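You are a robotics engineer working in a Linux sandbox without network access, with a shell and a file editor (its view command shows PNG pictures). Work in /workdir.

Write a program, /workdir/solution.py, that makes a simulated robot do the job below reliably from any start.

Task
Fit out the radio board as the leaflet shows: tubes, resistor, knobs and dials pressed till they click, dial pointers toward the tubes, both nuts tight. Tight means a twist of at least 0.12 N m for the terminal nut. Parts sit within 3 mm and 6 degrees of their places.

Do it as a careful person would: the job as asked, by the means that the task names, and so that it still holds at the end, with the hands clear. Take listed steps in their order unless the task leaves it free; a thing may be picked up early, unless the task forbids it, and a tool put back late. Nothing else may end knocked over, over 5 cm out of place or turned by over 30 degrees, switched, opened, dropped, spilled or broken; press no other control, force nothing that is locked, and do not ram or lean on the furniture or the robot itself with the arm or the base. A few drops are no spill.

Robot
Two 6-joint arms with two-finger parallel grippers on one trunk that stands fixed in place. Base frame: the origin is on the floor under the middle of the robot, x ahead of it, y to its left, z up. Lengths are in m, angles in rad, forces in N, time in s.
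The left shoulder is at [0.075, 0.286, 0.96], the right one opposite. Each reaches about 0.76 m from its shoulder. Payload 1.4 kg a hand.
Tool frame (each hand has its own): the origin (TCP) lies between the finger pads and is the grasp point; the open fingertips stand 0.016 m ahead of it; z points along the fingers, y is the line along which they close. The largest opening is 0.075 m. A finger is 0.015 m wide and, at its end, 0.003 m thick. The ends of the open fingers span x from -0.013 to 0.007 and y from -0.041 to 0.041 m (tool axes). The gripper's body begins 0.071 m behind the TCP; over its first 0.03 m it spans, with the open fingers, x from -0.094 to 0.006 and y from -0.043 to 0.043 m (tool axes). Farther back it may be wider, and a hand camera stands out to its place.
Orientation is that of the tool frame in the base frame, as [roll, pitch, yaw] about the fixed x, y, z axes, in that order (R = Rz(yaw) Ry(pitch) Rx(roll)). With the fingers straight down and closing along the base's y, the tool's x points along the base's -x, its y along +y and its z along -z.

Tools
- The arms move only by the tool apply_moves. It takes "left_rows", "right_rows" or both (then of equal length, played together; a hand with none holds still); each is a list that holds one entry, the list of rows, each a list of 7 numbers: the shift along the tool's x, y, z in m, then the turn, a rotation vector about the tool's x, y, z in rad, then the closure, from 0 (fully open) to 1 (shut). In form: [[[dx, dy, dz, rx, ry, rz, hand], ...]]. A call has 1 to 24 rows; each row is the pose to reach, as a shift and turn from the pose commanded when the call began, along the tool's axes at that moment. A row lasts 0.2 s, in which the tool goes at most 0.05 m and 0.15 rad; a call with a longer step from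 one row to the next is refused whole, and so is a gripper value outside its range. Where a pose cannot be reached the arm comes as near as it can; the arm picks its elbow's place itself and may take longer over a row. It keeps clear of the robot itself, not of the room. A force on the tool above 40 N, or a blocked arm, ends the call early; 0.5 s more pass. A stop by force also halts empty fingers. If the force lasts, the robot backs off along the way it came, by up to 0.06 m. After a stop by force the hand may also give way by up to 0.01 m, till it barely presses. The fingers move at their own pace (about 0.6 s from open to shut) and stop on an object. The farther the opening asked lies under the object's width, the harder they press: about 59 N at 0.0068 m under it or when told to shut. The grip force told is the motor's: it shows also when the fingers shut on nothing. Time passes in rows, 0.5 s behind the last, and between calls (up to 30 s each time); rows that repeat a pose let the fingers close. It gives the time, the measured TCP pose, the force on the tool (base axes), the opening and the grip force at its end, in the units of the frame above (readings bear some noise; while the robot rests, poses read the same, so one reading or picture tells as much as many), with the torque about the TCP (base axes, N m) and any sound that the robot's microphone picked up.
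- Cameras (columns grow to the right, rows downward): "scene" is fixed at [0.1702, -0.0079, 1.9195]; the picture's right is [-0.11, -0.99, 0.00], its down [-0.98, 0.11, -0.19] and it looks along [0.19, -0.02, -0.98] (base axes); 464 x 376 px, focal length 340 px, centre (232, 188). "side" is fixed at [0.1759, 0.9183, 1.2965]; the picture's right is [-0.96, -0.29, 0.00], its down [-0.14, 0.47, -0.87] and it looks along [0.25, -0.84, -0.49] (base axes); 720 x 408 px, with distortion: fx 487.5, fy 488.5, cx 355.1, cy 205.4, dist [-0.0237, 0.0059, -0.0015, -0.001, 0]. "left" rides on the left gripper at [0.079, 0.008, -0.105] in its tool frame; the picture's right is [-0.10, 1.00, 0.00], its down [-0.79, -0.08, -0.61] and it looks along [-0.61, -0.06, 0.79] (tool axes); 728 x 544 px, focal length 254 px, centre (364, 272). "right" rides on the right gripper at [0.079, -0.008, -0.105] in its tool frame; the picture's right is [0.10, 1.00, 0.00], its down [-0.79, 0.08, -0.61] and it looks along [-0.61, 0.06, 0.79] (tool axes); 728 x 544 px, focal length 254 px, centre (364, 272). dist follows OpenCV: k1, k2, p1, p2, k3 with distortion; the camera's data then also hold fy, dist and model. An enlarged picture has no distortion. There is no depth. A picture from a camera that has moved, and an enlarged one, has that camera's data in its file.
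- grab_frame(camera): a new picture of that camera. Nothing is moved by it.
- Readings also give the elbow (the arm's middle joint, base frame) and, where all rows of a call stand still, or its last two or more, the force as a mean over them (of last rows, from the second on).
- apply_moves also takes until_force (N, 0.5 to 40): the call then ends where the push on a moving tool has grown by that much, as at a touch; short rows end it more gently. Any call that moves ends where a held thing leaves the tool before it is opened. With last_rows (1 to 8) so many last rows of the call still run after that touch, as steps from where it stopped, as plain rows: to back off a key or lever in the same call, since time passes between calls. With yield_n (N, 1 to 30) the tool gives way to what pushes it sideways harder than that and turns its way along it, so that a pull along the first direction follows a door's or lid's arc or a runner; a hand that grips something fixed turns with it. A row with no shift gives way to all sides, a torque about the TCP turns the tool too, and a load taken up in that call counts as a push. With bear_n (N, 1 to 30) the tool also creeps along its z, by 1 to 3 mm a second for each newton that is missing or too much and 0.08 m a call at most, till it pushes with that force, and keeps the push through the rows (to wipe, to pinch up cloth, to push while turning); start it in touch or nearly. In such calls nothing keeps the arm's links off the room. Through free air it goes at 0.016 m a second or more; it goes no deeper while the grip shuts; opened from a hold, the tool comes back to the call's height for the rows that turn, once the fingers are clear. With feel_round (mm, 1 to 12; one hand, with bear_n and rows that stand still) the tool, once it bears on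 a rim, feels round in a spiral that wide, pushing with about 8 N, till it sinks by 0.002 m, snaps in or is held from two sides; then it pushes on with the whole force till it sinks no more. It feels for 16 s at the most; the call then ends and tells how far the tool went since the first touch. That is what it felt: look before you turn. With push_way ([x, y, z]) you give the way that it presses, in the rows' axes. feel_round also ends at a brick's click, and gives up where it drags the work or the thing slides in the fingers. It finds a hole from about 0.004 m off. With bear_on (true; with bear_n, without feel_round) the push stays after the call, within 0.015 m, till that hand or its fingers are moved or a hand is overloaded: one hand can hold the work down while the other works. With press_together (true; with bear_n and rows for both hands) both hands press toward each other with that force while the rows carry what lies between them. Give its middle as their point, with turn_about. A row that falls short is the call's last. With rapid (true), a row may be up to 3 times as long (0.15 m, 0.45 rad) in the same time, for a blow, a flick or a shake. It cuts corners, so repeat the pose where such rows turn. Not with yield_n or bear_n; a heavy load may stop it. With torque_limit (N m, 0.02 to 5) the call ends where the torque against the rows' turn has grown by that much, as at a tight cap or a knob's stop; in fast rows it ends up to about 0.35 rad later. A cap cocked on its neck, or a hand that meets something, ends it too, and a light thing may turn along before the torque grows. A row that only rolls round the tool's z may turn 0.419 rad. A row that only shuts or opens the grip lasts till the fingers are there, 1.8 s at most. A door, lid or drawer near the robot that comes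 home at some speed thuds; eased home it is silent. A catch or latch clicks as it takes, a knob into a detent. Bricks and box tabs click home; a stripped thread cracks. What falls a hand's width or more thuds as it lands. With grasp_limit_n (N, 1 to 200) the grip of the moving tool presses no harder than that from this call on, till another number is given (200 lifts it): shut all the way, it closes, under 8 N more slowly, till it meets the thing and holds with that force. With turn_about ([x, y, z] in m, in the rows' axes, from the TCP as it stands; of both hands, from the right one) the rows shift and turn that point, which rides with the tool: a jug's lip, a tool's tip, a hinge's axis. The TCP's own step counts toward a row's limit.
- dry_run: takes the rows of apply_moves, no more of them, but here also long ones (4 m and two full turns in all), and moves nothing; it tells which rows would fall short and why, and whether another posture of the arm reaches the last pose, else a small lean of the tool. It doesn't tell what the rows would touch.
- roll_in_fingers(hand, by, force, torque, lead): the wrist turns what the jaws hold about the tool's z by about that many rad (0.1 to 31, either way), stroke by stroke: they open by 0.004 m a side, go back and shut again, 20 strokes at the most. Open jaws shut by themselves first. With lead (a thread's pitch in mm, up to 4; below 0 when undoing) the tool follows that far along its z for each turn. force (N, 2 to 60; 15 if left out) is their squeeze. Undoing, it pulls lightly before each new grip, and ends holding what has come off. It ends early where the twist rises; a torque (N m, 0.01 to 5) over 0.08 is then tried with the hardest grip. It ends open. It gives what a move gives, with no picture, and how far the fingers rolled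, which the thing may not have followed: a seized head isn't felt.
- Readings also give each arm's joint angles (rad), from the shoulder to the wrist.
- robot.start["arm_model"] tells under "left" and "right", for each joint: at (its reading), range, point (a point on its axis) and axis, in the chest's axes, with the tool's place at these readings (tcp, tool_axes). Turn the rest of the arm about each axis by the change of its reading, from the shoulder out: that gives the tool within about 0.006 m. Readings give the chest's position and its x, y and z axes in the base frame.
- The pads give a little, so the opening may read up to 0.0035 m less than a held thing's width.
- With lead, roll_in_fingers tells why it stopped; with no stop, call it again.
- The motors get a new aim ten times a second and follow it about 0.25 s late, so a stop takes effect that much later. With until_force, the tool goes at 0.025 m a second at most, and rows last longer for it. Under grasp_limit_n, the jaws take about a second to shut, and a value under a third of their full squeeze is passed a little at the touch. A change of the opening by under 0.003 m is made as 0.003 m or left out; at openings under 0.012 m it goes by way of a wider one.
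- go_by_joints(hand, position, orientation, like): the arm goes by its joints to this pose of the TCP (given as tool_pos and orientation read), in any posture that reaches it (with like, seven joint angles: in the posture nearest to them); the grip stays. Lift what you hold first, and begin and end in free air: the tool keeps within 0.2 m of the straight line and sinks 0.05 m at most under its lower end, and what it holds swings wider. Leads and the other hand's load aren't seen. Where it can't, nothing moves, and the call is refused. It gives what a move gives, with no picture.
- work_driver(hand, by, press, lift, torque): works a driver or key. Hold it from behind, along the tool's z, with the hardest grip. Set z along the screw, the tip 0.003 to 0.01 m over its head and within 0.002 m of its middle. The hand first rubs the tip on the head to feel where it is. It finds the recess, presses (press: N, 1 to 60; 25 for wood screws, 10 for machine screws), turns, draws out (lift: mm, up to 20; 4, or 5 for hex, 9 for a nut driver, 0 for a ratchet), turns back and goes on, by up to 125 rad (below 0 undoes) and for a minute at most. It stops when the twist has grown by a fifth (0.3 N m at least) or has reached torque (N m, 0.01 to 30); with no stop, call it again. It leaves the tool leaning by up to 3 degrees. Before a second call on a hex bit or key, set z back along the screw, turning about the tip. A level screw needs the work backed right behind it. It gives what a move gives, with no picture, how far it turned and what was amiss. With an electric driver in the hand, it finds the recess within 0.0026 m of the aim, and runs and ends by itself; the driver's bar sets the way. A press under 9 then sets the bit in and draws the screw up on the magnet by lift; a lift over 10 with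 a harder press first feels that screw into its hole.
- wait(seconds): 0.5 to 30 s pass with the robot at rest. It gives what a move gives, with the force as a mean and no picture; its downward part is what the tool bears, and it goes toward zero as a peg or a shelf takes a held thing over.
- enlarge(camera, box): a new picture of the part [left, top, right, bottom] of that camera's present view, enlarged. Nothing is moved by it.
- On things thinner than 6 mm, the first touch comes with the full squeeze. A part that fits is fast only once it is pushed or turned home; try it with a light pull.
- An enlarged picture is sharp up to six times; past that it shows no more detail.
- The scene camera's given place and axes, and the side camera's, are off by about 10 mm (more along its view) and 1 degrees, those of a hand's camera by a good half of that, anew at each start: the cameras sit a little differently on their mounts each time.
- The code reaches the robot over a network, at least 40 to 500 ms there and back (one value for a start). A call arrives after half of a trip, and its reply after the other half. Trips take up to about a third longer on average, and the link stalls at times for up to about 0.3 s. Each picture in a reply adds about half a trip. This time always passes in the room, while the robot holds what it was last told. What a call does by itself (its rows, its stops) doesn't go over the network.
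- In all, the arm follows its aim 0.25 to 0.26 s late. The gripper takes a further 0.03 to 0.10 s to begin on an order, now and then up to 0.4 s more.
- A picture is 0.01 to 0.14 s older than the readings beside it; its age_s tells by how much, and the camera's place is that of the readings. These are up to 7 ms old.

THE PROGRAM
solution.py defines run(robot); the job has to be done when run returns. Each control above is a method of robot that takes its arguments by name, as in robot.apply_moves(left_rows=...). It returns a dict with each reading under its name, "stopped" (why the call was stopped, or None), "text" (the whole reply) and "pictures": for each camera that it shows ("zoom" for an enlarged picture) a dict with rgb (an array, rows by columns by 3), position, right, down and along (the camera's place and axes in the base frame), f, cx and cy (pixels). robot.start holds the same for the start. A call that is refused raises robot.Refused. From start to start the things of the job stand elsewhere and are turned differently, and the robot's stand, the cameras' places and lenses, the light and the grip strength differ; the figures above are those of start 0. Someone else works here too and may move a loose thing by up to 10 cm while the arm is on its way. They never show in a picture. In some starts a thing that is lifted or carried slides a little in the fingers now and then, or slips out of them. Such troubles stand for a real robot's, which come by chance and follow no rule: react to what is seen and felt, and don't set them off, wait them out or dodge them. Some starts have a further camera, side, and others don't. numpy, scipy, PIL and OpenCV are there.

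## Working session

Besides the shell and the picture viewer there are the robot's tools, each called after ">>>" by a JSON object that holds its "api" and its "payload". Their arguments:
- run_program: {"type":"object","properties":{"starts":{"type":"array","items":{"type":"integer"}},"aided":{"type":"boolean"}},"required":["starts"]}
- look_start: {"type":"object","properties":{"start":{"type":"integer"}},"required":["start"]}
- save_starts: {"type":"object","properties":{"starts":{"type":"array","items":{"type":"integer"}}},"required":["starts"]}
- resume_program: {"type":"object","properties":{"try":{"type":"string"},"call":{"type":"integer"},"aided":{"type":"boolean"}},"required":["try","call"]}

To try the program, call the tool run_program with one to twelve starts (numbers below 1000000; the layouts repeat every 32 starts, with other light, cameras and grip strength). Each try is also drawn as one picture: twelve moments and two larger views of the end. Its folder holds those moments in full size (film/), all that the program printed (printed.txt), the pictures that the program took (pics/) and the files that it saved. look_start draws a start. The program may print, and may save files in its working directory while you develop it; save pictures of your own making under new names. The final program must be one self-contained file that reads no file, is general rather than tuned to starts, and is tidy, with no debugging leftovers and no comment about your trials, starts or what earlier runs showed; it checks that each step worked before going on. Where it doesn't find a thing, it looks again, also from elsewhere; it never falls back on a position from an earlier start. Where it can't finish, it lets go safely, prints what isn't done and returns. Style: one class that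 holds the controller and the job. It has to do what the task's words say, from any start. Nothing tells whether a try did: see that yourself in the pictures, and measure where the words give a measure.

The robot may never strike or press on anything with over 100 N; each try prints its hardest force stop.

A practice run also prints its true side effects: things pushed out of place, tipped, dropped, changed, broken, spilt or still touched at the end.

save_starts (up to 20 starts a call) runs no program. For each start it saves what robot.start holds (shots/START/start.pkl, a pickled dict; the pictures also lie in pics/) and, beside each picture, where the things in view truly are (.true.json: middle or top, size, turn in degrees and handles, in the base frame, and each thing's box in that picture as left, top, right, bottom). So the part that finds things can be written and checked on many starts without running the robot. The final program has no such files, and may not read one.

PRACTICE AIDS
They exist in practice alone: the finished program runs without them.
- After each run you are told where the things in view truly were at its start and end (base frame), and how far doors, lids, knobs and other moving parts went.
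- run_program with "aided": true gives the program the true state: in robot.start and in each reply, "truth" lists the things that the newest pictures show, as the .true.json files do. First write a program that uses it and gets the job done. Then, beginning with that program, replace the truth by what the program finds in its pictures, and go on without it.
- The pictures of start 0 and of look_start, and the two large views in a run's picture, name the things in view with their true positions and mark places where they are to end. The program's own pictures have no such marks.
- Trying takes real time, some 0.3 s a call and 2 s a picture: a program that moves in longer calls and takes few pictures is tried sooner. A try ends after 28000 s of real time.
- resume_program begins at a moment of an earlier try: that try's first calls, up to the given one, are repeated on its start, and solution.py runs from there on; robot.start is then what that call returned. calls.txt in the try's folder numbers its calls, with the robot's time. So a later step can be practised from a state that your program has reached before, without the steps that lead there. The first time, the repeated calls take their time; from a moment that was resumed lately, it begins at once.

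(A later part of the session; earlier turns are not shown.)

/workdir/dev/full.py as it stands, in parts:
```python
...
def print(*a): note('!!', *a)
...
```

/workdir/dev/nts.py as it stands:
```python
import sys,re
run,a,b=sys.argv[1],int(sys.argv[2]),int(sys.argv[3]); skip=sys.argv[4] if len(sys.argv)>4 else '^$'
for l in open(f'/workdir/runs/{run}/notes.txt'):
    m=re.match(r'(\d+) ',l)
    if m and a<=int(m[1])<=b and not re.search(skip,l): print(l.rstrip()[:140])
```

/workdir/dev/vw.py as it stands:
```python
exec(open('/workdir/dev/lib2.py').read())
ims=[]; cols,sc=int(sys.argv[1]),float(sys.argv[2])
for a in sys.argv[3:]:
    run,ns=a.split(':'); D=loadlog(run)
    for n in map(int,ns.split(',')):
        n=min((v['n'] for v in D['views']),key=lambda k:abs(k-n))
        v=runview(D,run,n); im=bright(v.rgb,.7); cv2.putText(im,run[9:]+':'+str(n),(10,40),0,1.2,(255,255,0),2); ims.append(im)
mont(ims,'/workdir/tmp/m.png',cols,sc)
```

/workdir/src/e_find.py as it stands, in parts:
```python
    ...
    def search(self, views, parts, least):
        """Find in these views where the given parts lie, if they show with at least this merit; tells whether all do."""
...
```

View /workdir/tmp/m.png

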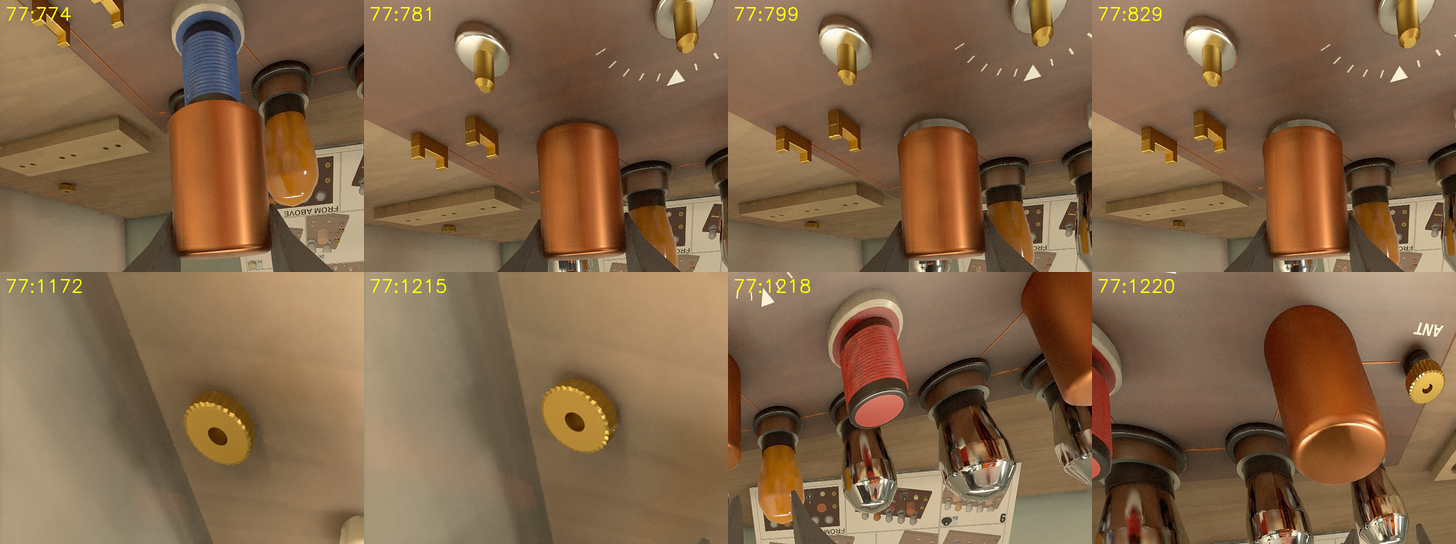

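```bash
cd /workdir && python dev/nts.py 031_start70 515 660 'board|see|seated' | cut -c1-110 | head -75; echo; python dev/nts.py 031_start72 600 650 'board|see|seated' | cut -c1-110
```

```text
519 gripped 8.60
521   held [0.1 -0.0 0.4 0.0 0.0 -0.0] (0.78 0.78) 0
521 destination 0.40
521 insert lean 27 to -55 cam 20 tilt 17
525   held [-0.0 -0.0 0.3 0.2 0.1 -0.0] (0.81 0.82) 0
525  align [-1.5 -2.3 -3.7] [-0.2 -0.4 -0.0]
527   held [0.1 -0.1 0.4 0.1 0.1 -0.0] (0.81 0.82) 0
527  align [-0.9 -0.8 -0.9] [0.1 -0.2 0.0]
529   held [0.0 -0.1 0.4 -0.1 0.1 0.0] (0.83 0.84) 0
529  align [1.2 1.3 3.7] [0.5 0.2 -0.0]
531   held [-0.1 -0.1 0.3 0.0 0.1 -0.0] (0.83 0.83) 0
531  align [-0.5 0.6 -0.1] [0.1 0.1 -0.0]
533   held [-0.0 -0.1 0.3 0.1 0.1 -0.0] (0.81 0.81) 0
533  probe [-0.2 1.2 3.7] (-0.50 -0.10 1.00) (None None)
534  press (0 0 -13) None (-2.50 3.30 12.00) None
535  press (0 0 -19) None (0.60 -0.70 18.30) None
536  press (0 0 -25) None (2.00 -3.40 -0.80) stop
538  press (4 0 -25) None (-6.20 2.00 24.50) None
539  press (0 4 -25) None (1.90 -2.50 2.30) stop
541  press (-4 0 -25) None (1.10 -3.80 0.90) stop
543  press (0 -4 -25) None (-1.10 5.30 24.10) None
544  press (0 0 -31) None (-0.90 1.30 2.20) stop
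547   held [-0.3 0.0 -0.0 0.1 -0.0 0.0] (0.82 0.83) 0
549   held [-0.1 -0.0 0.2 0.2 -0.0 0.0] (0.81 0.81) 0
549  pull -0.16 False
549 !! resistor: it does not click
550 destination 3.98
552   held [-0.0 -0.1 0.2 0.2 -0.1 0.0] (0.78 0.78) 0
557 down 90.00 lean 21 to -1 cam 21 tilt -1
566 watch ()
566 arrivals ([577.5 252.5 740.0] [435.0 -137.5 740.0] [217.5 297.5 740.0])
572 identify [577.5 252.5 740.0] 0.73 ([572.4 231.9 743.2] 89.99)
574 examine left (0.84 0.84) inf [1.1 4.0 0.0]
574 plan l:(0 99.00) r:(0 99.00) direct (inf left)
574 detour (inf left) 2.56
574 drag 2.68 left lean 33 to -11 cam 33 tilt 0 [-93.4 -35.1 0.0]
592 examine left (0.55 0.48) inf [1.8 34.6 0.0]
594 examine left (0.49 0.57) inf [11.4 9.6 0.0]
594 plan l:(0 99.00) r:(0 99.00) direct (inf left)
594 detour (inf left) 2.45
594 drag inf left lean 30 to -7 cam 0 tilt -30 [-40.3 27.6 0.0]
594 !! resistor: it is out of reach
603 watch ()
603 arrivals ([545.0 255.0 740.0] [592.5 252.5 740.0] [770.0 -695.0 740.0])
609 identify [545.0 255.0 740.0] 0.77 ([562.8 237.6 745.1] 89.97)
611 examine left (0.82 0.81) inf [-0.2 2.3 -0.0]
611 plan l:(593 1.68) r:(0 99.00) direct (2.57 left)
611 grasp left lean 10 to 10 cam 10 tilt 3
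621 gripped 8.60
623   held [-0.1 -0.1 1.0 -0.1 0.0 0.0] (0.69 0.72) 0
623 destination 0.70
623 insert lean 23 to -28 cam 10 tilt 21
627   held [-0.5 0.1 0.6 -0.2 -0.1 -0.0] (0.80 0.78) 0
627  align [-1.2 -3.2 -3.4] [-0.1 -0.0 -0.0]
629   held [-0.3 0.2 0.8 -0.0 -0.1 -0.0] (0.76 0.79) 0
629  align [0.1 0.4 -0.6] [-0.3 -0.0 0.0]
631   held [-0.2 -0.1 0.7 -0.0 0.0 0.0] (0.76 0.78) 0
631  probe [-0.2 0.8 4.6] (2.80 -5.30 0.30) (None None)
632  press (0 0 -13) snap (-2.30 5.30 11.40) None
635 cpu 119.65
637 watch ()
637 == 11 (nut) t 1251.50
639 examine right (0.86) inf [1.0 0.3 -0.0]
639 plan l:(0 99.00) r:(1989 0.81) direct (1.76 right)
639 grasp right lean 36 to 46 cam 36 tilt 0
654 gripped 21.80
656   held [0.9 0.2 0.2 0.0 -0.1 0.0] (0.88 0.88) 0
656 destination 0.58
656 insert lean 37 to 4 cam 37 tilt 0

603 gripped 8.80
605   held [6.3 -0.3 -4.9 0.1 4.7 -0.0] (0.70 0.79) 0
605 destination 0.36
605 insert lean 39 to -14 cam -7 tilt -38
610   held [0.2 0.0 -0.2 0.1 0.1 -0.0] (0.81 0.83) 0
610  align [3.2 -4.0 -3.0] [-0.0 0.5 0.0]
612   held [0.5 0.1 -0.4 0.1 0.0 -0.0] (0.78 0.83) 0
612  align [-1.8 2.7 1.7] [-0.2 -0.5 -0.0]
614   held [0.4 0.1 -0.3 0.0 0.1 -0.0] (0.78 0.82) 0
614  align [0.5 0.2 1.0] [-0.1 0.4 0.0]
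616   held [0.2 -0.0 -0.1 -0.1 0.1 0.0] (0.81 0.84) 0
616  probe [0.3 0.6 3.3] (-0.10 1.70 0.70) (None None)
617  press (0 0 -13) None (-3.10 -3.80 13.50) None
618  press (0 0 -19) None (-0.10 0.10 18.60) None
619  press (0 0 -25) None (-1.90 -2.40 23.40) None
620  press (4 0 -25) None (-5.40 -3.40 24.70) None
621  press (0 4 -25) None (-2.10 -6.60 24.50) None
622  press (-4 0 -25) None (2.50 -2.20 23.00) None
623  press (0 -4 -25) None (-3.50 4.30 24.10) None
624  press (0 0 -31) None (1.00 -0.90 28.90) None
626   held [2.8 -0.0 -3.3 0.1 7.5 -0.0] (0.80 0.88) 0
628   held [0.3 -0.0 -0.1 0.1 0.0 -0.0] (0.87 0.89) 0
628  pull -3.19 False
628 !! resistor: it does not click
629 destination 2.51
632   held [0.2 0.0 0.0 0.4 0.0 -0.0] (0.86 0.86) 0
637 down 90.00 lean 20 to 85 cam -16 tilt 11
646 watch ()
646 arrivals ([507.5 -170.0 740.0] [687.5 -512.5 740.0] [540.0 -135.0 740.0])
```

```bash
cd /workdir && cat src/b_search.py
```

```text
# Searching the table. Tints are differences from the wood in brightness, red over green and blue over green.
TINT = np.float32([(0.12, 0.12, 0.12), (1, -1, 0), (0, -1, 1)])
TINTS = {"dark": (-0.16, -0.08, 0.1), "grey": (0, -0.09, 0.11), "pale": (0.1, -0.08, 0.06),
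         "green": (-0.07, -0.42, -0.13), "red": (-0.09, 0.45, 0.04), "blue": (-0.05, -0.24, 0.38),
         "copper": (-0.12, 0.32, -0.4), "amber": (0.02, 0.12, -0.26), "yellow": (0, -0.02, -0.25)}
RACKS = ((125, 195, 14), (52, 185, 10), (36, 56, 12))
LEAFLET = turn(Y, 30 * DEG) @ shift(0.2), 0.2, 0.212, 0, 0.3


def overhead(views, height, feature):
    """Mean over the views of a feature of their colours, mapped at a height over the table."""
    total, weights = 0, 0.3
    for view in views:
        pixels = map_pixels(view, TABLE + height)
        nearness = np.float32(0.4 / length(MAP - view.pose[:3, 3])) ** 3
        weight = nearness * (cv2.erode(sample(view.clear, pixels), np.ones((5, 5))) == 255)
        total = total + weight * feature(view, np.log(sample(blurred(view, 0.7), pixels) + 1e-3))
        weights = weights + weight
    return total / weights


def slopes(views, height, channels, faint):
    """Map of the way, as a complex number, in which a mix of the colour channels rises."""
    def feature(_, colours):
        along, across = np.gradient(blur(colours @ np.float32(channels), 0.8))
        return (along + 1j * across) / np.sqrt(along ** 2 + across ** 2 + faint ** 2)
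    return overhead(views, height, feature)


def spot_outline(slope, edges, yaws, allowed):
    """Pose on the table at which the slope rises most clearly across all these edges, and how clearly."""
    inward = 1j * (edges[:, 3] + 1j * edges[:, 4])

    def terms_at(yaw):
        rises = {way: (slope * np.complex64(np.exp(-1j * yaw) / way)).real for way in set(inward)}
        return [(rises[way], *edge[:2]) for way, edge in zip(inward, edges)]
    return match(terms_at, np.multiply(yaws, DEG), allowed, 1)[0]


def spot_furniture(views, board):
    """Obstacles for the wall and the leaflet, those for the racks, and a map of the table's top."""
    def straight(span):
        return outline_edges([(0, span / 2, 0), (0, -span / 2, 0)], SHINY, 40)[:40]

    ground, raised = (slopes(views, height, (0, 0.5, 0.5), 0.02) for height in (0, 0.01))
    square = np.arange(-3, 3.1, 0.5)
    _, front = spot_outline(ground, straight(1000), square, (abs(MAP_Y - 0.07) < CELL) & (MAP_X < board[0, 3]))
    _, wall = spot_outline(slopes(views, 0, (-1, 0, 1), 0.01), straight(450), square - 90,
                           (abs(MAP_X - 0.6) < CELL) & (MAP_Y < -0.4))
    _, leaflet = spot_outline(ground, straight(420), range(-25, 25), MAP_X > board[0, 3] + 0.1)
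    blocks = [block(wall @ shift(0.495), 0.5, 1, 0, 1), block(leaflet @ LEAFLET[0], *LEAFLET[1:])]
    table = (carry(invert(front), MAP)[..., 0] > 0) & (MAP_X < 0.83)
    for width, span, height in RACKS:
        free = table & (room_on_map(blocks + [place_block(board, BOARD_BLOCKS[0])]) > 0.4 * width * MM)
        corners = np.array([(1, 1, 0), (-1, 1, 0), (-1, -1, 0), (1, -1, 0)]) * (width / 2, span / 2, 0)
        clarity, rack = spot_outline(raised, outline_edges(corners, SHINY, 6), range(-90, 90, 3), free)
        if clarity > 0.5:
            blocks.append(block(rack, width / 2 * MM, span / 2 * MM, 0, height * MM))
    return blocks[:2], blocks[2:], table


def gap_to(blocks, points):
    """Distance from points to these obstacles alone, up to 0.05."""
    return distance_to([place_block(shift(z=0.05), item) for item in blocks], points + (0, 0, 0.05))


def room_on_map(blocks):
    return gap_to(blocks, MAP + (0, 0, 5 * MM))


def wood_map(view, table, blocks):
    """The tint of the bare table around each cell in this view, and its usual tint."""
    spots = MAP[::2, ::2]
    pixels = project(view, spots)
    bare = table[::2, ::2] & (sample(view.clear, pixels) == 255)
    for share in (0.01, 0.05, 0.15, 0.4):
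        bare &= distance_to(blocks, spots + share * (view.pose[:3, 3] - spots)) > 0
    tints = np.log(sample(view.image, pixels) + 1e-3) @ TINT.T
    # A chequer fills the rest: it leaves a median alone.
    chequer = 255 * (np.indices(bare.shape).sum(0) % 2)[..., None]
    coded = np.where(bare[..., None], np.clip(tints * 250 + 128, 0, 255), chequer).astype(np.uint8)
    median = np.float32(cv2.medianBlur(coded, 25))
    known = np.float32((median % 255 > 0).all(-1)) + 1e-6
    wood = (blur(median * known[..., None], 2) / blur(known, 2)[..., None] - 127.5) / 250
    return cv2.resize(wood, MAP_X.shape[::-1]), np.median(tints[bare], 0) if bare.any() else 0.0


def tint_maps(views, height):
    """For each tint, a map of how much the views agree that it is there at this height."""
    known = np.float32(list(TINTS.values()))

    def feature(view, colours):
        tints = colours @ TINT.T - view.wood
        # Glare pales the wood, and with it the difference in hue between wood and part.
        paled = (view.usual - view.wood) * np.float32((0, 1, 1))
        along = (tints @ known.T + (tints * paled).sum(-1, keepdims=True)) / np.sqrt(
            (known ** 2).sum(1) + 2 * paled @ known.T + (paled ** 2).sum(-1, keepdims=True) + 1e-6)
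        alike = np.maximum(along, 0) / np.sqrt((tints ** 2).sum(-1, keepdims=True) + 0.035 ** 2)
        too_blue = np.clip((tints[..., 2:] - known[:, 2]) / 0.06 - 1.2, 0, 1) * (known[:, 2] > 0.05) * (known[:, 2] < 0.2)
        return np.moveaxis(np.float32(alike ** 8 * (1 - too_blue)), -1, 0)
    return dict(zip(TINTS, overhead(views, height, feature)))


def spot_parts(maps, kind_of_part, rest, room, count):
    """Likely places of a part that rests in this way, judged by its tints alone: scores and poses to try."""
    terms, cells, bare = [], kind_of_part.radius / CELL, np.float32(room > 10 * MM)
    for along, names in kind_of_part.looks:
        x, y, z, _ = rest @ (0, 0, along * MM, 1)
        level = maps[min(maps, key=lambda height: abs(height - z))]
        inside, around = np.minimum(sum(level[name] for name in names.split()), 1), np.minimum(sum(level.values()), 1)
        around = blur(around * bare, 1.8 * cells) / (blur(bare, 1.8 * cells) + 0.05)
        terms.append((blur(inside * bare, 0.45 * cells) - 0.6 * around, x, y))
    yaws = [0.0] if is_upright(rest) else np.arange(0, 360, 10) * DEG
    ends = np.linspace(0, 2 * np.pi, 1 if is_upright(rest) else 8 if kind_of_part.extras else 2, endpoint=False)
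    return [(score, pose @ turn(Z, ends) @ rest)
            for score, pose in match(lambda _: terms, yaws, room > 0.6 * kind_of_part.radius, count) if score > 0.02]


def check_part(views, kind_of_part, pose):
    """Fit a part's outline in the views that show it best: the share of its edges that were found, and its pose."""
    corners = corners_of(kind_of_part, pose)
    views = sorted((view for view in views if (sample(view.clear, project(view, corners)[None]) == 255).sum() > 4),
                   key=lambda view: length(eye_in(view, pose)) / view.focal)[:3]
    share = 0.0
    for spread, reaches in ((10, (14, 9, 5, 3)), (5, (8, 4, 2))):
        if views:
            prior = resting(kind_of_part, pose, spread, 0.3, 0.2, 1.5 * spread)
            fits = [fit_edges([view], lambda eye: solid_edges(kind_of_part.solid, eye, np.array(SHINY), 1.5 * MM),
                              pose, prior, reaches, 0.5 * MM) for view in views]
            steps = [to_step(invert(pose) @ settle_spin(kind_of_part, fit.pose, pose)) for fit in fits]
            shares = np.array([fit.share for fit in fits])
            pose, share = pose @ to_pose(np.average(steps, 0, shares ** 6 + 1e-12)), shares.mean()
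        if share < 0.3:
            break
    return share, pose


def search_parts(views, maps, kind_of_part, table, taken, doubt, count, least):
    """The most convincing poses of so many parts of a kind, or of fewer if no more have the least merit."""
    doubtful, chosen, taken = [], [], list(taken)

    def choose(pose):
        if (gap_to(taken, carry(pose, kind_of_part.balls[:, :3])) > 0.6 * kind_of_part.balls[:, 3]).all():
            chosen.append(pose)
            taken.extend(blocks_of(kind_of_part, pose))

    for rest in kind_of_part.rests:
        for score, guesses in spot_parts(maps, kind_of_part, rest, room_on_map(taken) * table, 4 * count + 14):
            if len(chosen) < count:
                share, pose = max((check_part(views, kind_of_part, guess) for guess in guesses), key=first_of)
                merit = share + min(score, 0.3) - doubt.flat[length(MAP - pose[:3, 3]).argmin()]
                doubtful.append((merit, pose))
                if merit > 0.95:
                    choose(pose)
    for merit, pose in sorted(doubtful, key=first_of, reverse=True):
        if merit > least:
            choose(pose)
    return chosen[:count]


def compare_views(before, after):
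    """Images of how much has changed in a fixed view, and of how much of that stands out from the ground now."""
    old, new, near = blurred(before, 0.7), blurred(after, 0.7), np.ones((3, 3))
    old = old * np.median(new / old, (0, 1))
    change = length(np.maximum(np.maximum(new - cv2.dilate(old, near), cv2.erode(old, near) - new), 0))
    change = np.minimum(change, 0.15) * np.where(after.clear == 255, np.float32(1), 0.3)
    return change, np.minimum(change, length(new - cv2.medianBlur(np.uint8(new * 250), 31) / np.float32(250)))


def change_on(view, change, part):
    """Mean change over a part's outline."""
    spokes = 0.7 * np.vstack([np.eye(3), -np.eye(3)])
    points = part.kind.balls[:, None, :3] + part.kind.balls[:, None, 3:] * spokes
    return sample(change, project(view, carry(part.pose, points))).mean()


def spot_arrivals(arrivals, kind_of_part):
    """Up to three points, clearest first, at which a map shows something new of about a part's size."""
    size = max(kind_of_part.radius, kind_of_part.height / 2)
    level, points = blur(arrivals, 0.3 * size / CELL), []
    while level.max() > 0.004 and len(points) < 3:
        points.append(MAP[np.unravel_index(level.argmax(), level.shape)])
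        level = level * (length(MAP - points[-1]) > size + 0.025)
    return points


def overlap(kind_of_part, poses, things):
    """How deep the core of a part at these poses lies in other things."""
    core = np.minimum(kind_of_part.balls[:, 3], kind_of_part.height / 4)
    return (core - gap_to(things, carry(poses, kind_of_part.balls[:, :3]))).max(-1)


def find_pose(views, kind_of_part, point, things, racks):
    """Share and pose of a part that lies anyhow near a point: on the table, on other things or against them."""
    def edges_for(eye):
        return solid_edges(kind_of_part.solid, eye, np.array(SHINY), max(kind_of_part.radius / 7, 1.5 * MM))

    def merit(fit):
        return fit.count - 0.4 * fit.sought if overlap(kind_of_part, fit.pose, things) < 3 * MM else -np.inf

    def narrow(poses, *stages):
        fits = []
        for spreads, reaches, kept in stages:
            fits = sorted((fit_edges(views, edges_for, pose, resting(kind_of_part, pose, *spreads), reaches, 0.7 * MM)
                           for pose in poses), key=merit, reverse=True)[:kept]
            poses = [fit.pose for fit in fits]
        return fits

    def scatter(rests, radius):
        count = 1 + int(4 * (radius / (15 * MM)) ** 2)
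        spots = radius * np.sqrt(np.arange(count) / count) * np.exp(2.4j * np.arange(count)) + point[0] + 1j * point[1]
        return [shift(spot.real, spot.imag, TABLE) @ turn(Z, yaw + k) @ rest for k, spot in enumerate(spots) for rest in rests
                for yaw in np.linspace(0, 2 * np.pi, max(1, round(11 * length(rest[:2, 2]))), endpoint=False)]

    def is_borne(pose):
        return (gap_to(things + racks, carry(pose, kind_of_part.balls[:, :3])) - kind_of_part.balls[:, 3]).min() < 4 * MM

    rests = [*laid(kind_of_part, kind_of_part.tilts[:, 0]), *kind_of_part.rests[2:]]
    level = narrow(scatter(rests, 12 * MM + 0.35 * kind_of_part.height),
                   ((10, 0.5, 0.3, 14), (14, 8), 30), ((5, 1, 0.4, 8), (7, 4), 8), ((3, 1, 0.4, 5), (4, 2), 1))
    stacks = [shift(z=np.arange(20) * 3 * MM) @ pose for pose in scatter(laid(kind_of_part, np.arange(0, 181, 30) * DEG), 16 * MM)]
    raised = [stack[np.argmax(overlap(kind_of_part, stack, things + racks) < 0)] for stack in stacks]
    leaning = narrow(filter(is_borne, raised),
                     ((10, 6, 12, 12), (14, 8), 50), ((5, 4, 8, 8), (7, 4), 20), ((3, 3, 5, 5), (4, 2), 10))
    options = [(merit(fit) + 0.04 * fit.sought, fit) for fit in level] + [(merit(fit), fit) for fit in leaning if is_borne(fit.pose)]
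    score, fit = max(options, key=first_of)
    return fit.share * np.isfinite(score), fit.pose
```

```bash
cd /workdir && python dev/vw.py 3 0.62 031_start70:533,547,549 031_start72:616,626,628
```

```text
(no output)
```

View /workdir/tmp/m.png

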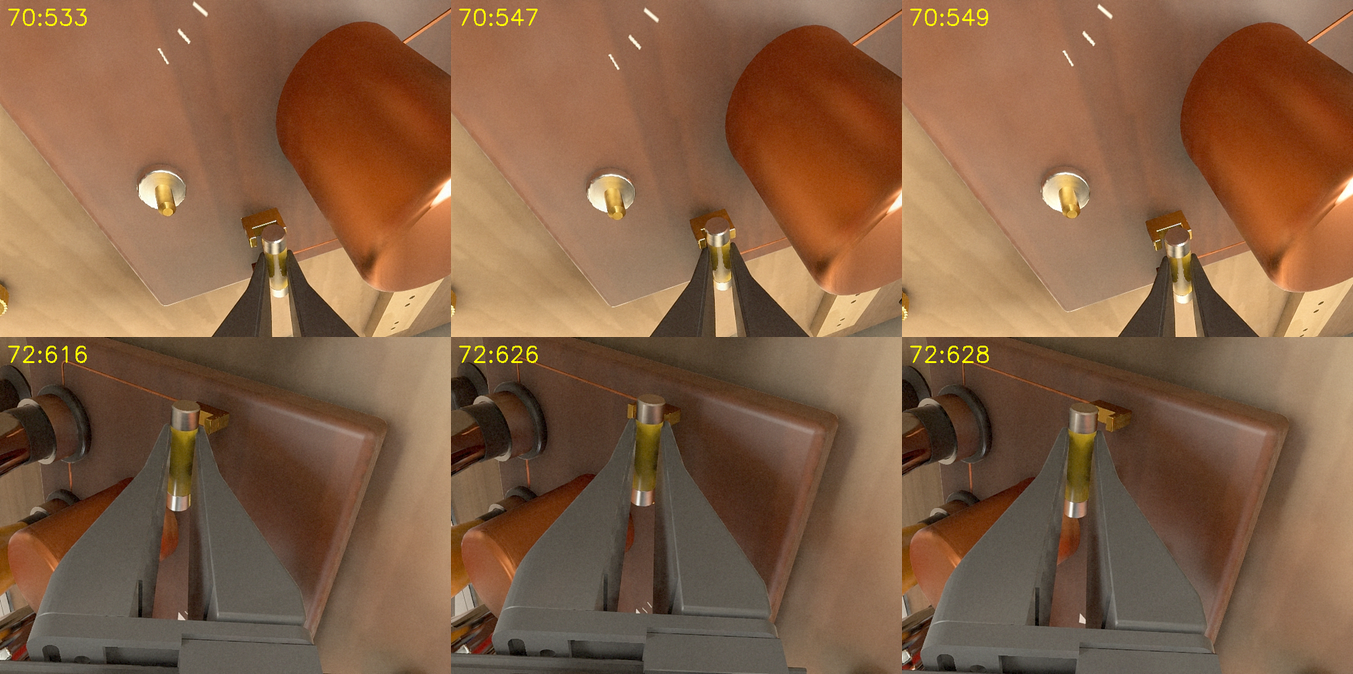

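```bash
cd /workdir && cat > tmp/u3.py <<'E'
import glob,re
for d in sorted(glob.glob('/workdir/runs/02[67]_*')+glob.glob('/workdir/runs/031_*')):
    L=open(d+'/notes.txt').read().split('\n'); on=False; o=None
    for l in L:
        if ' == ' in l: on='resistor' in l
        if not on: continue
        if 'insert lean' in l: o=dict(i=l.split('insert ')[1],press=0)
        if o is None: continue
        if ' board ' in l and '!!' not in l: o['b']=l.split('board ')[1]
        if ' held ' in l: o['h']=l.split('held ')[1].split(']')[0]
        if ' probe ' in l: o['p']=l.split('probe ')[1].split(']')[0]; o['bb']=o['b']; o['n']=l.split()[0]
        if ' press ' in l:
            o['press']+=1
            if 'snap' in l: print(d[14:],o['n'],o['i'],'|',o['p'],'|',o['bb'],'|',o['press']); o=None
        elif ' pull ' in l: print(d[14:],o['n'],o['i'],'|',o['p'],'|',o['bb'],'| NO',l.split('pull')[1],o['h'],'|',o['b']); o=None
E
python tmp/u3.py
```

```text
026_start4 604 lean 31 to 0 cam -5 tilt -31 | [0.5 -0.8 3.1 | [0.7 -0.1 0.5 0.2 -0.1 0.3] 0.77 53.79 | 1
026_start9 498 lean 6 to -104 cam 6 tilt -1 | [-0.1 -0.0 2.8 | [-0.2 -0.2 0.5 0.0 -0.0 -0.1] 0.53 19.02 | 1
027_start1 491 lean 4 to 86 cam -4 tilt 0 | [-0.3 -0.6 3.6 | [-1.2 -0.7 0.0 -0.0 0.0 0.2] 0.53 20.25 | 3
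027_start11 953 lean 15 to 35 cam 8 tilt -12 | [-0.9 0.1 3.8 | [3.9 0.5 0.8 -0.0 -0.1 0.1] 0.69 26.10 | 7
027_start12 675 lean 29 to -7 cam -3 tilt -29 | [-0.1 -1.0 4.0 | [-0.5 0.3 0.4 0.3 0.1 0.3] 0.79 49.90 | 1
027_start13 958 lean 6 to 80 cam -5 tilt 1 | [0.7 -0.6 3.5 | [-1.9 -0.9 0.7 0.2 -0.2 0.2] 0.53 53.84 | 1
027_start14 568 lean 6 to 102 cam -6 tilt -1 | [0.6 0.6 4.9 | [-0.9 -1.6 1.2 0.1 -0.1 0.2] 0.59 36.88 | NO  -4.66 False [0.0 -0.3 -1.1 -0.4 -0.0 -0.0 | [1.4 -0.1 1.7 0.1 -0.1 0.0] 0.60 40.24
027_start14 619 lean 31 to -7 cam -4 tilt -30 | [-1.0 0.2 4.5 | [-0.3 -0.3 0.4 0.1 0.2 0.4] 0.74 47.56 | 1
027_start16 486 lean 18 to 158 cam -6 tilt -17 | [0.0 -0.2 3.0 | [1.7 -2.1 0.9 0.0 -0.1 -0.1] 0.63 41.33 | 1
027_start19 501 lean 17 to 86 cam -17 tilt 1 | [-0.5 -0.6 3.5 | [0.0 -1.9 1.0 0.1 -0.1 -0.1] 0.57 34.60 | NO  -3.02 False [-0.4 -0.3 -0.1 -0.6 -0.1 -0.0 | [1.6 -0.8 1.1 0.1 -0.1 -0.3] 0.58 39.38
027_start19 565 lean 8 to 132 cam -6 tilt -6 | [-1.0 0.9 4.1 | [0.3 -2.3 0.9 0.1 -0.1 -0.1] 0.57 35.03 | 1
027_start2 533 lean 4 to 92 cam -4 tilt -0 | [-1.4 -0.3 2.2 | [-1.3 -0.6 -0.3 -0.0 0.0 0.2] 0.50 19.10 | 1
027_start3 940 lean 25 to 19 cam 7 tilt -23 | [-0.9 1.1 3.5 | [0.4 0.3 -0.2 -0.0 -0.1 0.1] 0.67 18.72 | 1
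027_start5 610 lean 6 to 47 cam 4 tilt -4 | [0.4 0.3 3.4 | [0.4 1.2 0.6 -0.0 -0.0 0.1] 0.60 23.28 | 1
027_start8 564 lean 8 to 136 cam -5 tilt -6 | [-0.1 -1.4 3.0 | [-0.1 -0.5 0.4 -0.0 -0.1 0.0] 0.55 24.71 | 1
031_start64 628 lean 28 to 7 cam 3 tilt -28 | [-0.6 0.1 3.2 | [0.0 -1.1 -0.2 0.1 0.1 0.4] 0.66 32.49 | 1
031_start70 533 lean 27 to -55 cam 20 tilt 17 | [-0.2 1.2 3.7 | [0.3 0.8 0.9 -0.1 -0.1 0.0] 0.57 21.23 | NO  -0.16 False [-0.1 -0.0 0.2 0.2 -0.0 0.0 | [0.6 1.2 1.1 -0.0 -0.1 0.0] 0.55 20.22
031_start70 631 lean 23 to -28 cam 10 tilt 21 | [-0.2 0.8 4.6 | [0.6 1.7 1.1 -0.0 -0.0 0.1] 0.57 22.20 | 1
031_start71 569 lean 7 to 164 cam -2 tilt -6 | [0.1 -0.0 4.2 | [0.0 -2.1 -0.0 -0.1 -0.0 0.0] 0.60 27.83 | 4
031_start72 616 lean 39 to -14 cam -7 tilt -38 | [0.3 0.6 3.3 | [0.5 -0.2 0.1 0.1 0.1 0.4] 0.67 41.47 | NO  -3.19 False [0.3 -0.0 -0.1 0.1 0.0 -0.0 | [1.1 0.4 -0.0 0.1 0.0 0.2] 0.69 37.97
031_start72 675 lean 31 to -9 cam -4 tilt -30 | [-0.2 -0.6 2.9 | [0.9 -0.9 0.0 0.1 0.0 0.5] 0.70 50.42 | 1
031_start77 992 lean 3 to -81 cam 3 tilt 0 | [-0.0 -0.9 2.8 | [-0.6 -0.4 0.4 0.0 -0.0 -0.2] 0.56 20.08 | 1
031_start82 741 lean 27 to 37 cam 15 tilt -22 | [0.3 -1.0 3.0 | [-0.0 0.5 -1.0 0.1 -0.0 0.3] 0.67 24.97 | 1
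```

```bash
cd /workdir && python dev/nts.py 027_start14 552 590 'board|see' | cut -c1-90; python dev/nts.py 027_start19 484 520 'board|see' | cut -c1-90; python dev/nts.py 031_start72 590 606 | cut -c1-90;  python dev/vw.py 4 0.5 027_start14:568,580,582 027_start19:501,513,515 031_start72:602,605
```

```text
553  near [-1.6 -0.3 -0.5]
554 gripped 8.50
556   held [-0.9 -0.0 0.9 0.3 0.0 -0.0] (0.75 0.78) 0
556 destination 1.14
556 insert lean 6 to 102 cam -6 tilt -1
560   held [12.6 0.7 7.1 -0.1 -9.0 -0.0] (0.70 0.83) 0
560  align [4.5 1.8 -16.3] [0.1 8.7 -0.0]
562   held [0.3 -0.0 0.1 -0.0 -0.1 -0.0] (0.83 0.83) 0
562  align [0.7 1.5 0.8] [-0.3 -0.1 -0.0]
564   held [0.3 0.1 0.1 0.0 -0.1 0.0] (0.83 0.84) 0
564  align [-0.3 1.0 1.3] [0.1 -0.2 0.0]
566   held [0.2 0.0 0.1 0.1 -0.1 0.0] (0.84 0.85) 0
566  align [0.7 0.4 0.2] [-0.1 0.2 0.0]
568   held [0.2 -0.1 0.1 -0.1 -0.0 -0.0] (0.84 0.84) 0
568  probe [0.6 0.6 4.9] (-0.10 -0.10 0.30) (None None)
569  press (0 0 -13) None (1.90 0.10 12.10) None
570  press (0 0 -19) None (2.50 0.60 14.40) None
571  press (0 0 -25) None (4.00 1.50 20.90) None
572  press (4 0 -25) None (-8.30 -1.10 21.60) None
573  press (0 4 -25) None (0.40 -3.90 22.00) None
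574  press (-4 0 -25) None (1.90 0.90 20.90) None
575  press (0 -4 -25) None (0.20 5.60 21.70) None
576  press (0 0 -31) None (-0.50 -0.60 25.30) None
578   held [0.3 -0.1 -1.1 -0.1 -0.0 -0.0] (0.77 0.80) 0
580   held [0.0 -0.3 -1.1 -0.4 -0.0 -0.0] (0.80 0.83) 0
580  pull -4.66 False
580 !! resistor: it does not click
581 destination 2.85
584   held [0.7 0.4 -1.0 0.4 0.1 -0.0] (0.75 0.78) 0
488  near [-3.4 -0.6 0.7]
489 gripped 8.70
491   held [11.7 1.9 7.0 1.0 -8.4 0.1] (0.71 0.78) 0
491 destination 0.24
491 insert lean 17 to 86 cam -17 tilt 1
495   held [0.3 -0.6 0.1 -0.6 -0.1 -0.0] (0.80 0.80) 0
495  align [-2.6 1.7 -0.8] [0.5 -0.6 0.0]
497   held [0.3 -0.5 0.1 -0.6 -0.1 -0.0] (0.77 0.76) 0
497  align [0.0 1.2 -1.1] [-0.2 0.1 0.0]
499   held [0.5 -0.5 0.1 -0.5 -0.1 -0.0] (0.80 0.81) 0
499  align [-0.2 -0.3 0.9] [0.2 -0.0 0.0]
501   held [0.3 -0.4 0.1 -0.4 -0.1 -0.0] (0.76 0.77) 0
501  probe [-0.5 -0.6 3.5] (-0.80 0.00 1.90) (None None)
502  press (0 0 -13) None (-4.10 0.20 12.40) None
503  press (0 0 -19) None (1.90 0.10 16.30) None
504  press (0 0 -25) None (3.10 2.20 19.50) None
505  press (4 0 -25) None (-1.90 1.10 21.60) None
506  press (0 4 -25) None (2.10 -2.50 21.10) None
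507  press (-4 0 -25) None (6.20 1.70 18.90) None
508  press (0 -4 -25) None (1.90 4.40 21.80) None
509  press (0 0 -31) None (-0.70 0.40 25.30) None
511   held [-0.5 -0.7 -0.8 -0.0 -4.4 -0.0] (0.66 0.73) 0
513   held [-0.4 -0.3 -0.1 -0.6 -0.1 -0.0] (0.77 0.76) 0
513  pull -3.02 False
513 !! resistor: it does not click
514 destination 2.36
516   held [-0.3 0.2 -0.1 -0.0 -0.1 -0.0] (0.74 0.74) 0
592   see 0.81 45.00 [1.9 -1.7 0.9] [0.0 0.0 0.0]
594   see 0.81 15.00 [-0.7 2.0 0.6] [0.0 0.8 0.0]
596   see 0.90 0.00 [-0.6 2.7 -0.2] [0.0 2.0 0.0]
598   see 0.88 0.00 [1.8 -0.2 0.2] [-0.6 2.3 -0.1]
600   see 0.88 0.00 [2.0 -0.7 0.1] [0.0 2.6 0.0]
602   see 0.89 0.00 [0.1 0.1 -0.3] [1.3 2.1 0.2]
603 gripped 8.80
605   held [6.3 -0.3 -4.9 0.1 4.7 -0.0] (0.70 0.79) 0
605 destination 0.36
605 insert lean 39 to -14 cam -7 tilt -38
```

View /workdir/tmp/m.png

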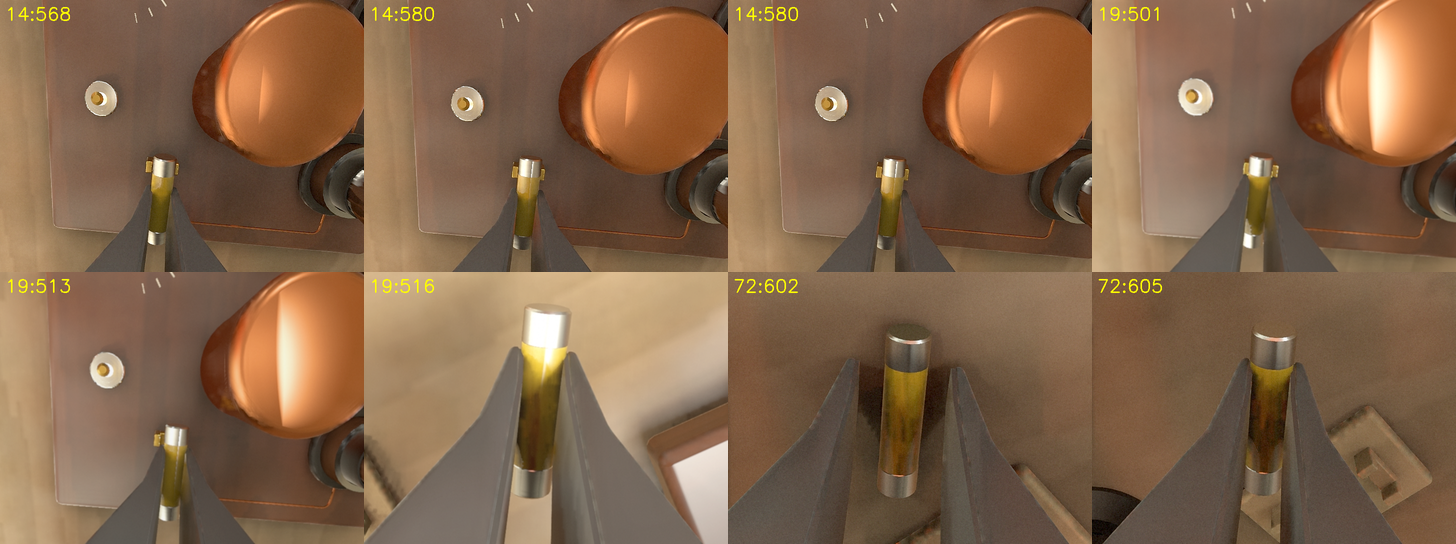

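```bash
cd /workdir && cat > tmp/u4.py <<'E'
import glob,re
for d in sorted(glob.glob('/workdir/runs/02[5678]_*')+glob.glob('/workdir/runs/031_*')):
    try: L=open(d+'/notes.txt').read().split('\n')
    except: continue
    name=''; prev=''
    for i,l in enumerate(L):
        if ' == ' in l: name=[w for w in ('coil','tube','can','resistor','nut','knob','dial') if w in l]; name=name[0] if name else ''
        m=re.search(r'(\d+) +held \[(.*)\] \((\S+) (\S+)\)',l)
        if m:
            if float(m[4])>float(m[3])+0.055 or float(m[3])<0.45:
                v=[float(x) for x in m[2].split()]
                nxt=[x for x in L[i+1:i+60] if '!!' in x or ' == ' in x][:1]
                print(d[14:].replace('start',''),m[1],name,[round(x) for x in v],m[3],m[4],'prev',prev,nxt[0].split(': ')[-1][:18] if nxt and '!!' in nxt[0] else '')
            prev=m[3]
        if 'gripped' in l: prev='-'
E
python tmp/u4.py
```

```text
025_0 95 tube [0, 0, -6, 0, 2, 0] 0.60 0.66 prev 0.66 
025_0 105 tube [15, 1, 0, -1, -14, 0] 0.47 0.53 prev 0.54 
025_0 176 tube [0, 1, 3, 0, -1, 0] 0.42 0.42 prev - the board does not
025_0 180 tube [4, 0, -1, 0, 0, 0] 0.35 0.40 prev 0.42 the board does not
025_0 182 tube [0, 0, 1, 0, 0, 0] 0.40 0.41 prev 0.35 the board does not
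025_0 184 tube [2, 1, -1, 0, 0, 0] 0.42 0.41 prev 0.40 the board does not
025_0 186 tube [0, 0, 0, 0, 0, 0] 0.43 0.40 prev 0.42 the board does not
025_0 188 tube [-1, 0, 0, 0, 0, 0] 0.42 0.42 prev 0.43 the board does not
025_0 190 tube [1, 0, 0, 0, 0, 0] 0.41 0.40 prev 0.42 the board does not
025_0 192 tube [0, -1, 0, -1, 0, 0] 0.36 0.36 prev 0.41 it is not to be fo
025_6 191 tube [0, 0, 0, 0, 0, 0] 0.67 0.75 prev 0.78 
025_6 199 tube [6, -1, 0, 0, -5, 0] 0.68 0.76 prev 0.74 
025_7 86 tube [-1, 0, 1, -1, -4, 0] 0.55 0.62 prev 0.56 
025_7 193 tube [2, 0, 3, 0, -1, 0] 0.27 0.24 prev 0.59 no grasp reaches i
025_7 293 tube [2, 0, 1, 1, 0, 0] 0.29 0.29 prev - the held thing lef
025_7 384 tube [1, 1, -1, 0, 0, 0] 0.17 0.17 prev 0.64 it does not show i
025_7 386 tube [11, 9, -1, 9, -10, 1] 0.24 0.29 prev 0.17 the board does not
025_7 473 tube [-7, -21, 2, -15, 5, 1] 0.42 0.63 prev 0.71 
025_7 549 tube [17, -3, -1, -2, -12, 0] 0.26 0.39 prev 0.71 the board does not
025_9 154 tube [-8, -4, 11, -2, 6, 0] 0.33 0.40 prev - the board does not
025_9 158 tube [3, 0, 1, 0, 0, 0] 0.39 0.35 prev 0.33 the board does not
025_9 161 tube [15, 6, -7, 5, -16, 1] 0.26 0.33 prev 0.39 the board does not
025_9 343 tube [-7, 5, 6, 2, 5, 0] 0.33 0.40 prev 0.59 the board does not
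027_10 154 tube [3, 0, 0, 0, -4, 0] 0.71 0.79 prev 0.75 
027_11 501 tube [13, -6, -4, -2, -8, 0] 0.23 0.32 prev 0.83 it does not show i
027_12 218 tube [22, -11, 2, -7, -16, -1] 0.54 0.69 prev 0.78 it has shifted in 
027_12 223 tube [-20, 14, 4, 10, 16, -1] 0.60 0.72 prev 0.62 
027_14 560 resistor [13, 1, 7, 0, -9, 0] 0.70 0.83 prev 0.75 it does not click
027_16 248 tube [0, 0, 0, 0, 0, 0] 0.75 0.81 prev - 
027_19 460 can [-2, 1, 0, 2, 4, 0] 0.76 0.84 prev - 
027_19 464 can [-3, 2, 1, -1, -2, 0] 0.76 0.83 prev 0.76 
027_19 491 resistor [12, 2, 7, 1, -8, 0] 0.71 0.78 prev - it does not click
027_19 511 resistor [0, -1, -1, 0, -4, 0] 0.66 0.73 prev 0.76 it does not click
027_19 544 resistor [12, 2, 6, 1, -9, 0] 0.71 0.78 prev 0.73 
027_3 251 tube [-17, 0, 0, 0, -1, 0] 0.41 0.75 prev - 
027_3 472 coil [-1, 0, -4, 0, 0, 12] 0.62 0.78 prev 0.81 
027_5 268 tube [1, 0, -1, 0, 0, 0] 0.37 0.39 prev 0.86 it does not show i
027_5 270 tube [0, 1, -1, 1, 0, 0] 0.40 0.41 prev 0.37 it does not show i
027_5 272 tube [-1, 0, -1, -1, 0, 0] 0.39 0.39 prev 0.40 it does not show i
027_5 274 tube [0, -1, -1, -1, 0, 0] 0.38 0.38 prev 0.39 it does not show i
027_5 276 tube [-1, 1, -1, 0, 0, 0] 0.33 0.37 prev 0.38 it does not show i
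027_5 278 tube [0, 1, -1, 0, 0, 0] 0.32 0.34 prev 0.33 it does not show i
027_8 526 can [0, -1, -1, -4, 2, 0] 0.80 0.86 prev - 
028_33 667 can [-1, 0, 0, 6, 11, -1] 0.63 0.87 prev - 
028_34 460 knob [4, 1, 0, 0, 4, 0] 0.60 0.67 prev - 
028_34 527 knob [2, 1, 2, 0, -7, 0] 0.72 0.91 prev 0.70 
028_35 306 resistor [1, 0, 0, 0, 0, 0] 0.59 0.65 prev - 
028_36 494 can [5, 2, -3, 2, -4, 0] 0.83 0.89 prev 0.80 
028_43 95 coil [1, -2, -6, 0, 0, 0] 0.49 0.75 prev - 
031_67 249 tube [5, -1, 0, 0, -5, 0] 0.69 0.75 prev 0.77 
031_67 269 tube [-1, 0, 0, 0, 0, 0] 0.72 0.78 prev 0.74 
031_69 242 tube [0, -1, -2, -1, 0, 0] 0.71 0.77 prev 0.82 
031_71 561 resistor [0, 0, -3, 0, 0, 0] 0.61 0.76 prev - 
031_71 612 nut [0, 0, -2, -2, -3, 0] 0.89 0.95 prev 0.87 
031_71 953 dial [0, 0, 2, -2, 2, 0] 0.72 0.80 prev 0.82 the arm falls shor
031_72 570 can [-2, 0, 1, 1, 3, 0] 0.81 0.90 prev 0.84 
031_72 605 resistor [6, 0, -5, 0, 5, 0] 0.70 0.79 prev - it does not click
031_72 626 resistor [3, 0, -3, 0, 8, 0] 0.80 0.88 prev 0.81 it does not click
031_75 386 tube [0, 0, -2, 0, 0, 0] 0.37 0.38 prev 0.82 it does not show i
031_75 388 tube [-7, 2, -2, 1, 3, 0] 0.30 0.37 prev 0.37 it does not show i
031_75 390 tube [-2, 1, -1, 1, 0, 0] 0.32 0.36 prev 0.30 it does not show i
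031_75 452 tube [-1, -1, -2, 0, 0, 0] 0.35 0.36 prev 0.85 it does not show i
031_75 454 tube [-1, 0, -1, 0, 0, 0] 0.34 0.35 prev 0.35 it does not show i
031_75 457 tube [0, 0, -2, 0, 0, 0] 0.24 0.29 prev 0.34 it does not show i
031_77 368 tube [11, 1, 0, 1, -11, 0] 0.65 0.74 prev 0.76 
031_77 371 tube [-12, 0, 1, 0, 10, 0] 0.67 0.76 prev 0.65 
031_77 438 tube [-11, 1, 4, 0, 1, 0] 0.67 0.80 prev 0.78 
031_80 116 tube [10, 1, 0, 0, -5, 0] 0.66 0.74 prev 0.75 
031_80 121 tube [-7, 0, 0, 0, 5, 0] 0.67 0.73 prev 0.72 
031_81 121 tube [-2, 0, -5, 0, 2, 0] 0.67 0.79 prev 0.73 
031_81 229 tube [-6, -2, 1, -1, 4, 0] 0.71 0.79 prev 0.75 
031_81 245 tube [-2, -1, 0, -1, 2, 0] 0.74 0.82 prev 0.73 
031_81 247 tube [-1, -1, 0, -1, 1, 0] 0.72 0.80 prev 0.74 
031_81 296 tube [4, 0, -5, 0, -2, 0] 0.60 0.68 prev 0.65 it has shifted in 
031_81 303 tube [24, 3, 25, 0, 0, 1] 0.25 0.27 prev 0.50 it does not show i
031_81 307 tube [23, 3, 23, 0, 1, 1] 0.43 0.33 prev 0.25 
031_81 413 tube [2, -1, -4, 1, -8, 0] 0.56 0.70 prev - 
031_81 418 tube [-1, 0, 2, 1, -4, 0] 0.70 0.79 prev 0.56 
```

```bash
cd /workdir && python dev/nts.py 031_start75 372 400 'board|see' | cut -c1-90;  python dev/nts.py 031_start81 286 312 'board|see' | cut -c1-90; python dev/vw.py 4 0.5 031_start75:382,386,390,457 031_start81:296,299,301,303
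```

```text
379 gripped 37.00
381   held [0.0 0.5 -1.0 0.3 -0.0 0.0] (0.82 0.82) 0
381 destination 0.89
381 insert lean 57 to -88 cam 57 tilt -0
386   held [0.2 0.1 -2.1 0.2 0.1 -0.0] (0.37 0.38) 0
386  align [0.6 2.9 -4.6] [0.7 -0.6 0.0]
388   held [-6.8 1.7 -2.2 0.6 2.6 -0.0] (0.30 0.37) 0
388  align [7.8 0.9 -0.6] [-0.2 -2.7 -0.0]
390   held [-2.1 1.1 -0.8 0.6 0.1 -0.0] (0.32 0.36) 0
390 !! amber tube: it does not show in the fingers
391 destination 0.14
393   held [4.7 -0.7 1.5 0.1 -1.0 0.0] (0.81 0.83) 0
398 down 0.00 lean 59 to -89 cam 59 tilt -0
400 watch ()
400 arrivals ([517.5 -15.0 740.0] [707.5 277.5 740.0] [650.0 317.5 740.0])
286   held [-1.4 0.4 0.7 0.3 0.9 -0.0] (0.72 0.73) 0
286  probe [0.7 -0.8 16.0] (-3.40 11.00 5.10) (None None)
289   held [-2.1 0.5 -2.1 0.5 0.8 -0.0] (0.61 0.62) 0
289  align [2.3 -2.3 0.8] [-0.4 -0.8 -0.0]
291   held [1.1 -0.6 -0.4 -0.6 -0.8 0.0] (0.71 0.64) 0
291  align [0.0 4.2 3.4] [1.2 1.8 -0.0]
293   held [0.4 0.1 0.2 0.0 -0.5 0.0] (0.65 0.63) 0
293  align [-0.7 0.3 3.2] [-0.3 1.3 0.0]
296   held [4.5 -0.3 -5.4 -0.3 -2.1 0.0] (0.60 0.68) 0
296  probe [-3.1 5.5 13.8] (1.70 -9.00 4.90) (None None)
299   held [0.2 -0.6 0.9 -0.4 -0.3 0.1] (0.69 0.70) 0
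299  align [-1.2 9.3 2.3] [0.6 3.4 -0.0]
301   held [0.3 -0.4 11.5 -0.2 -0.3 0.2] (0.50 0.52) 0
301  align [1.1 0.1 43.9] [1.2 10.1 -0.1]
301 !! silvered tube: it has shifted in the fingers
301 destination 0.33
303   held [23.7 3.1 24.6 0.3 0.4 0.7] (0.25 0.27) 0
303 !! silvered tube: it does not show in the fingers
303 destination 0.30
307   held [22.7 2.6 23.1 0.3 0.7 0.6] (0.43 0.33) 0
312 down 0.00 lean 64 to -35 cam -41 tilt -1
```

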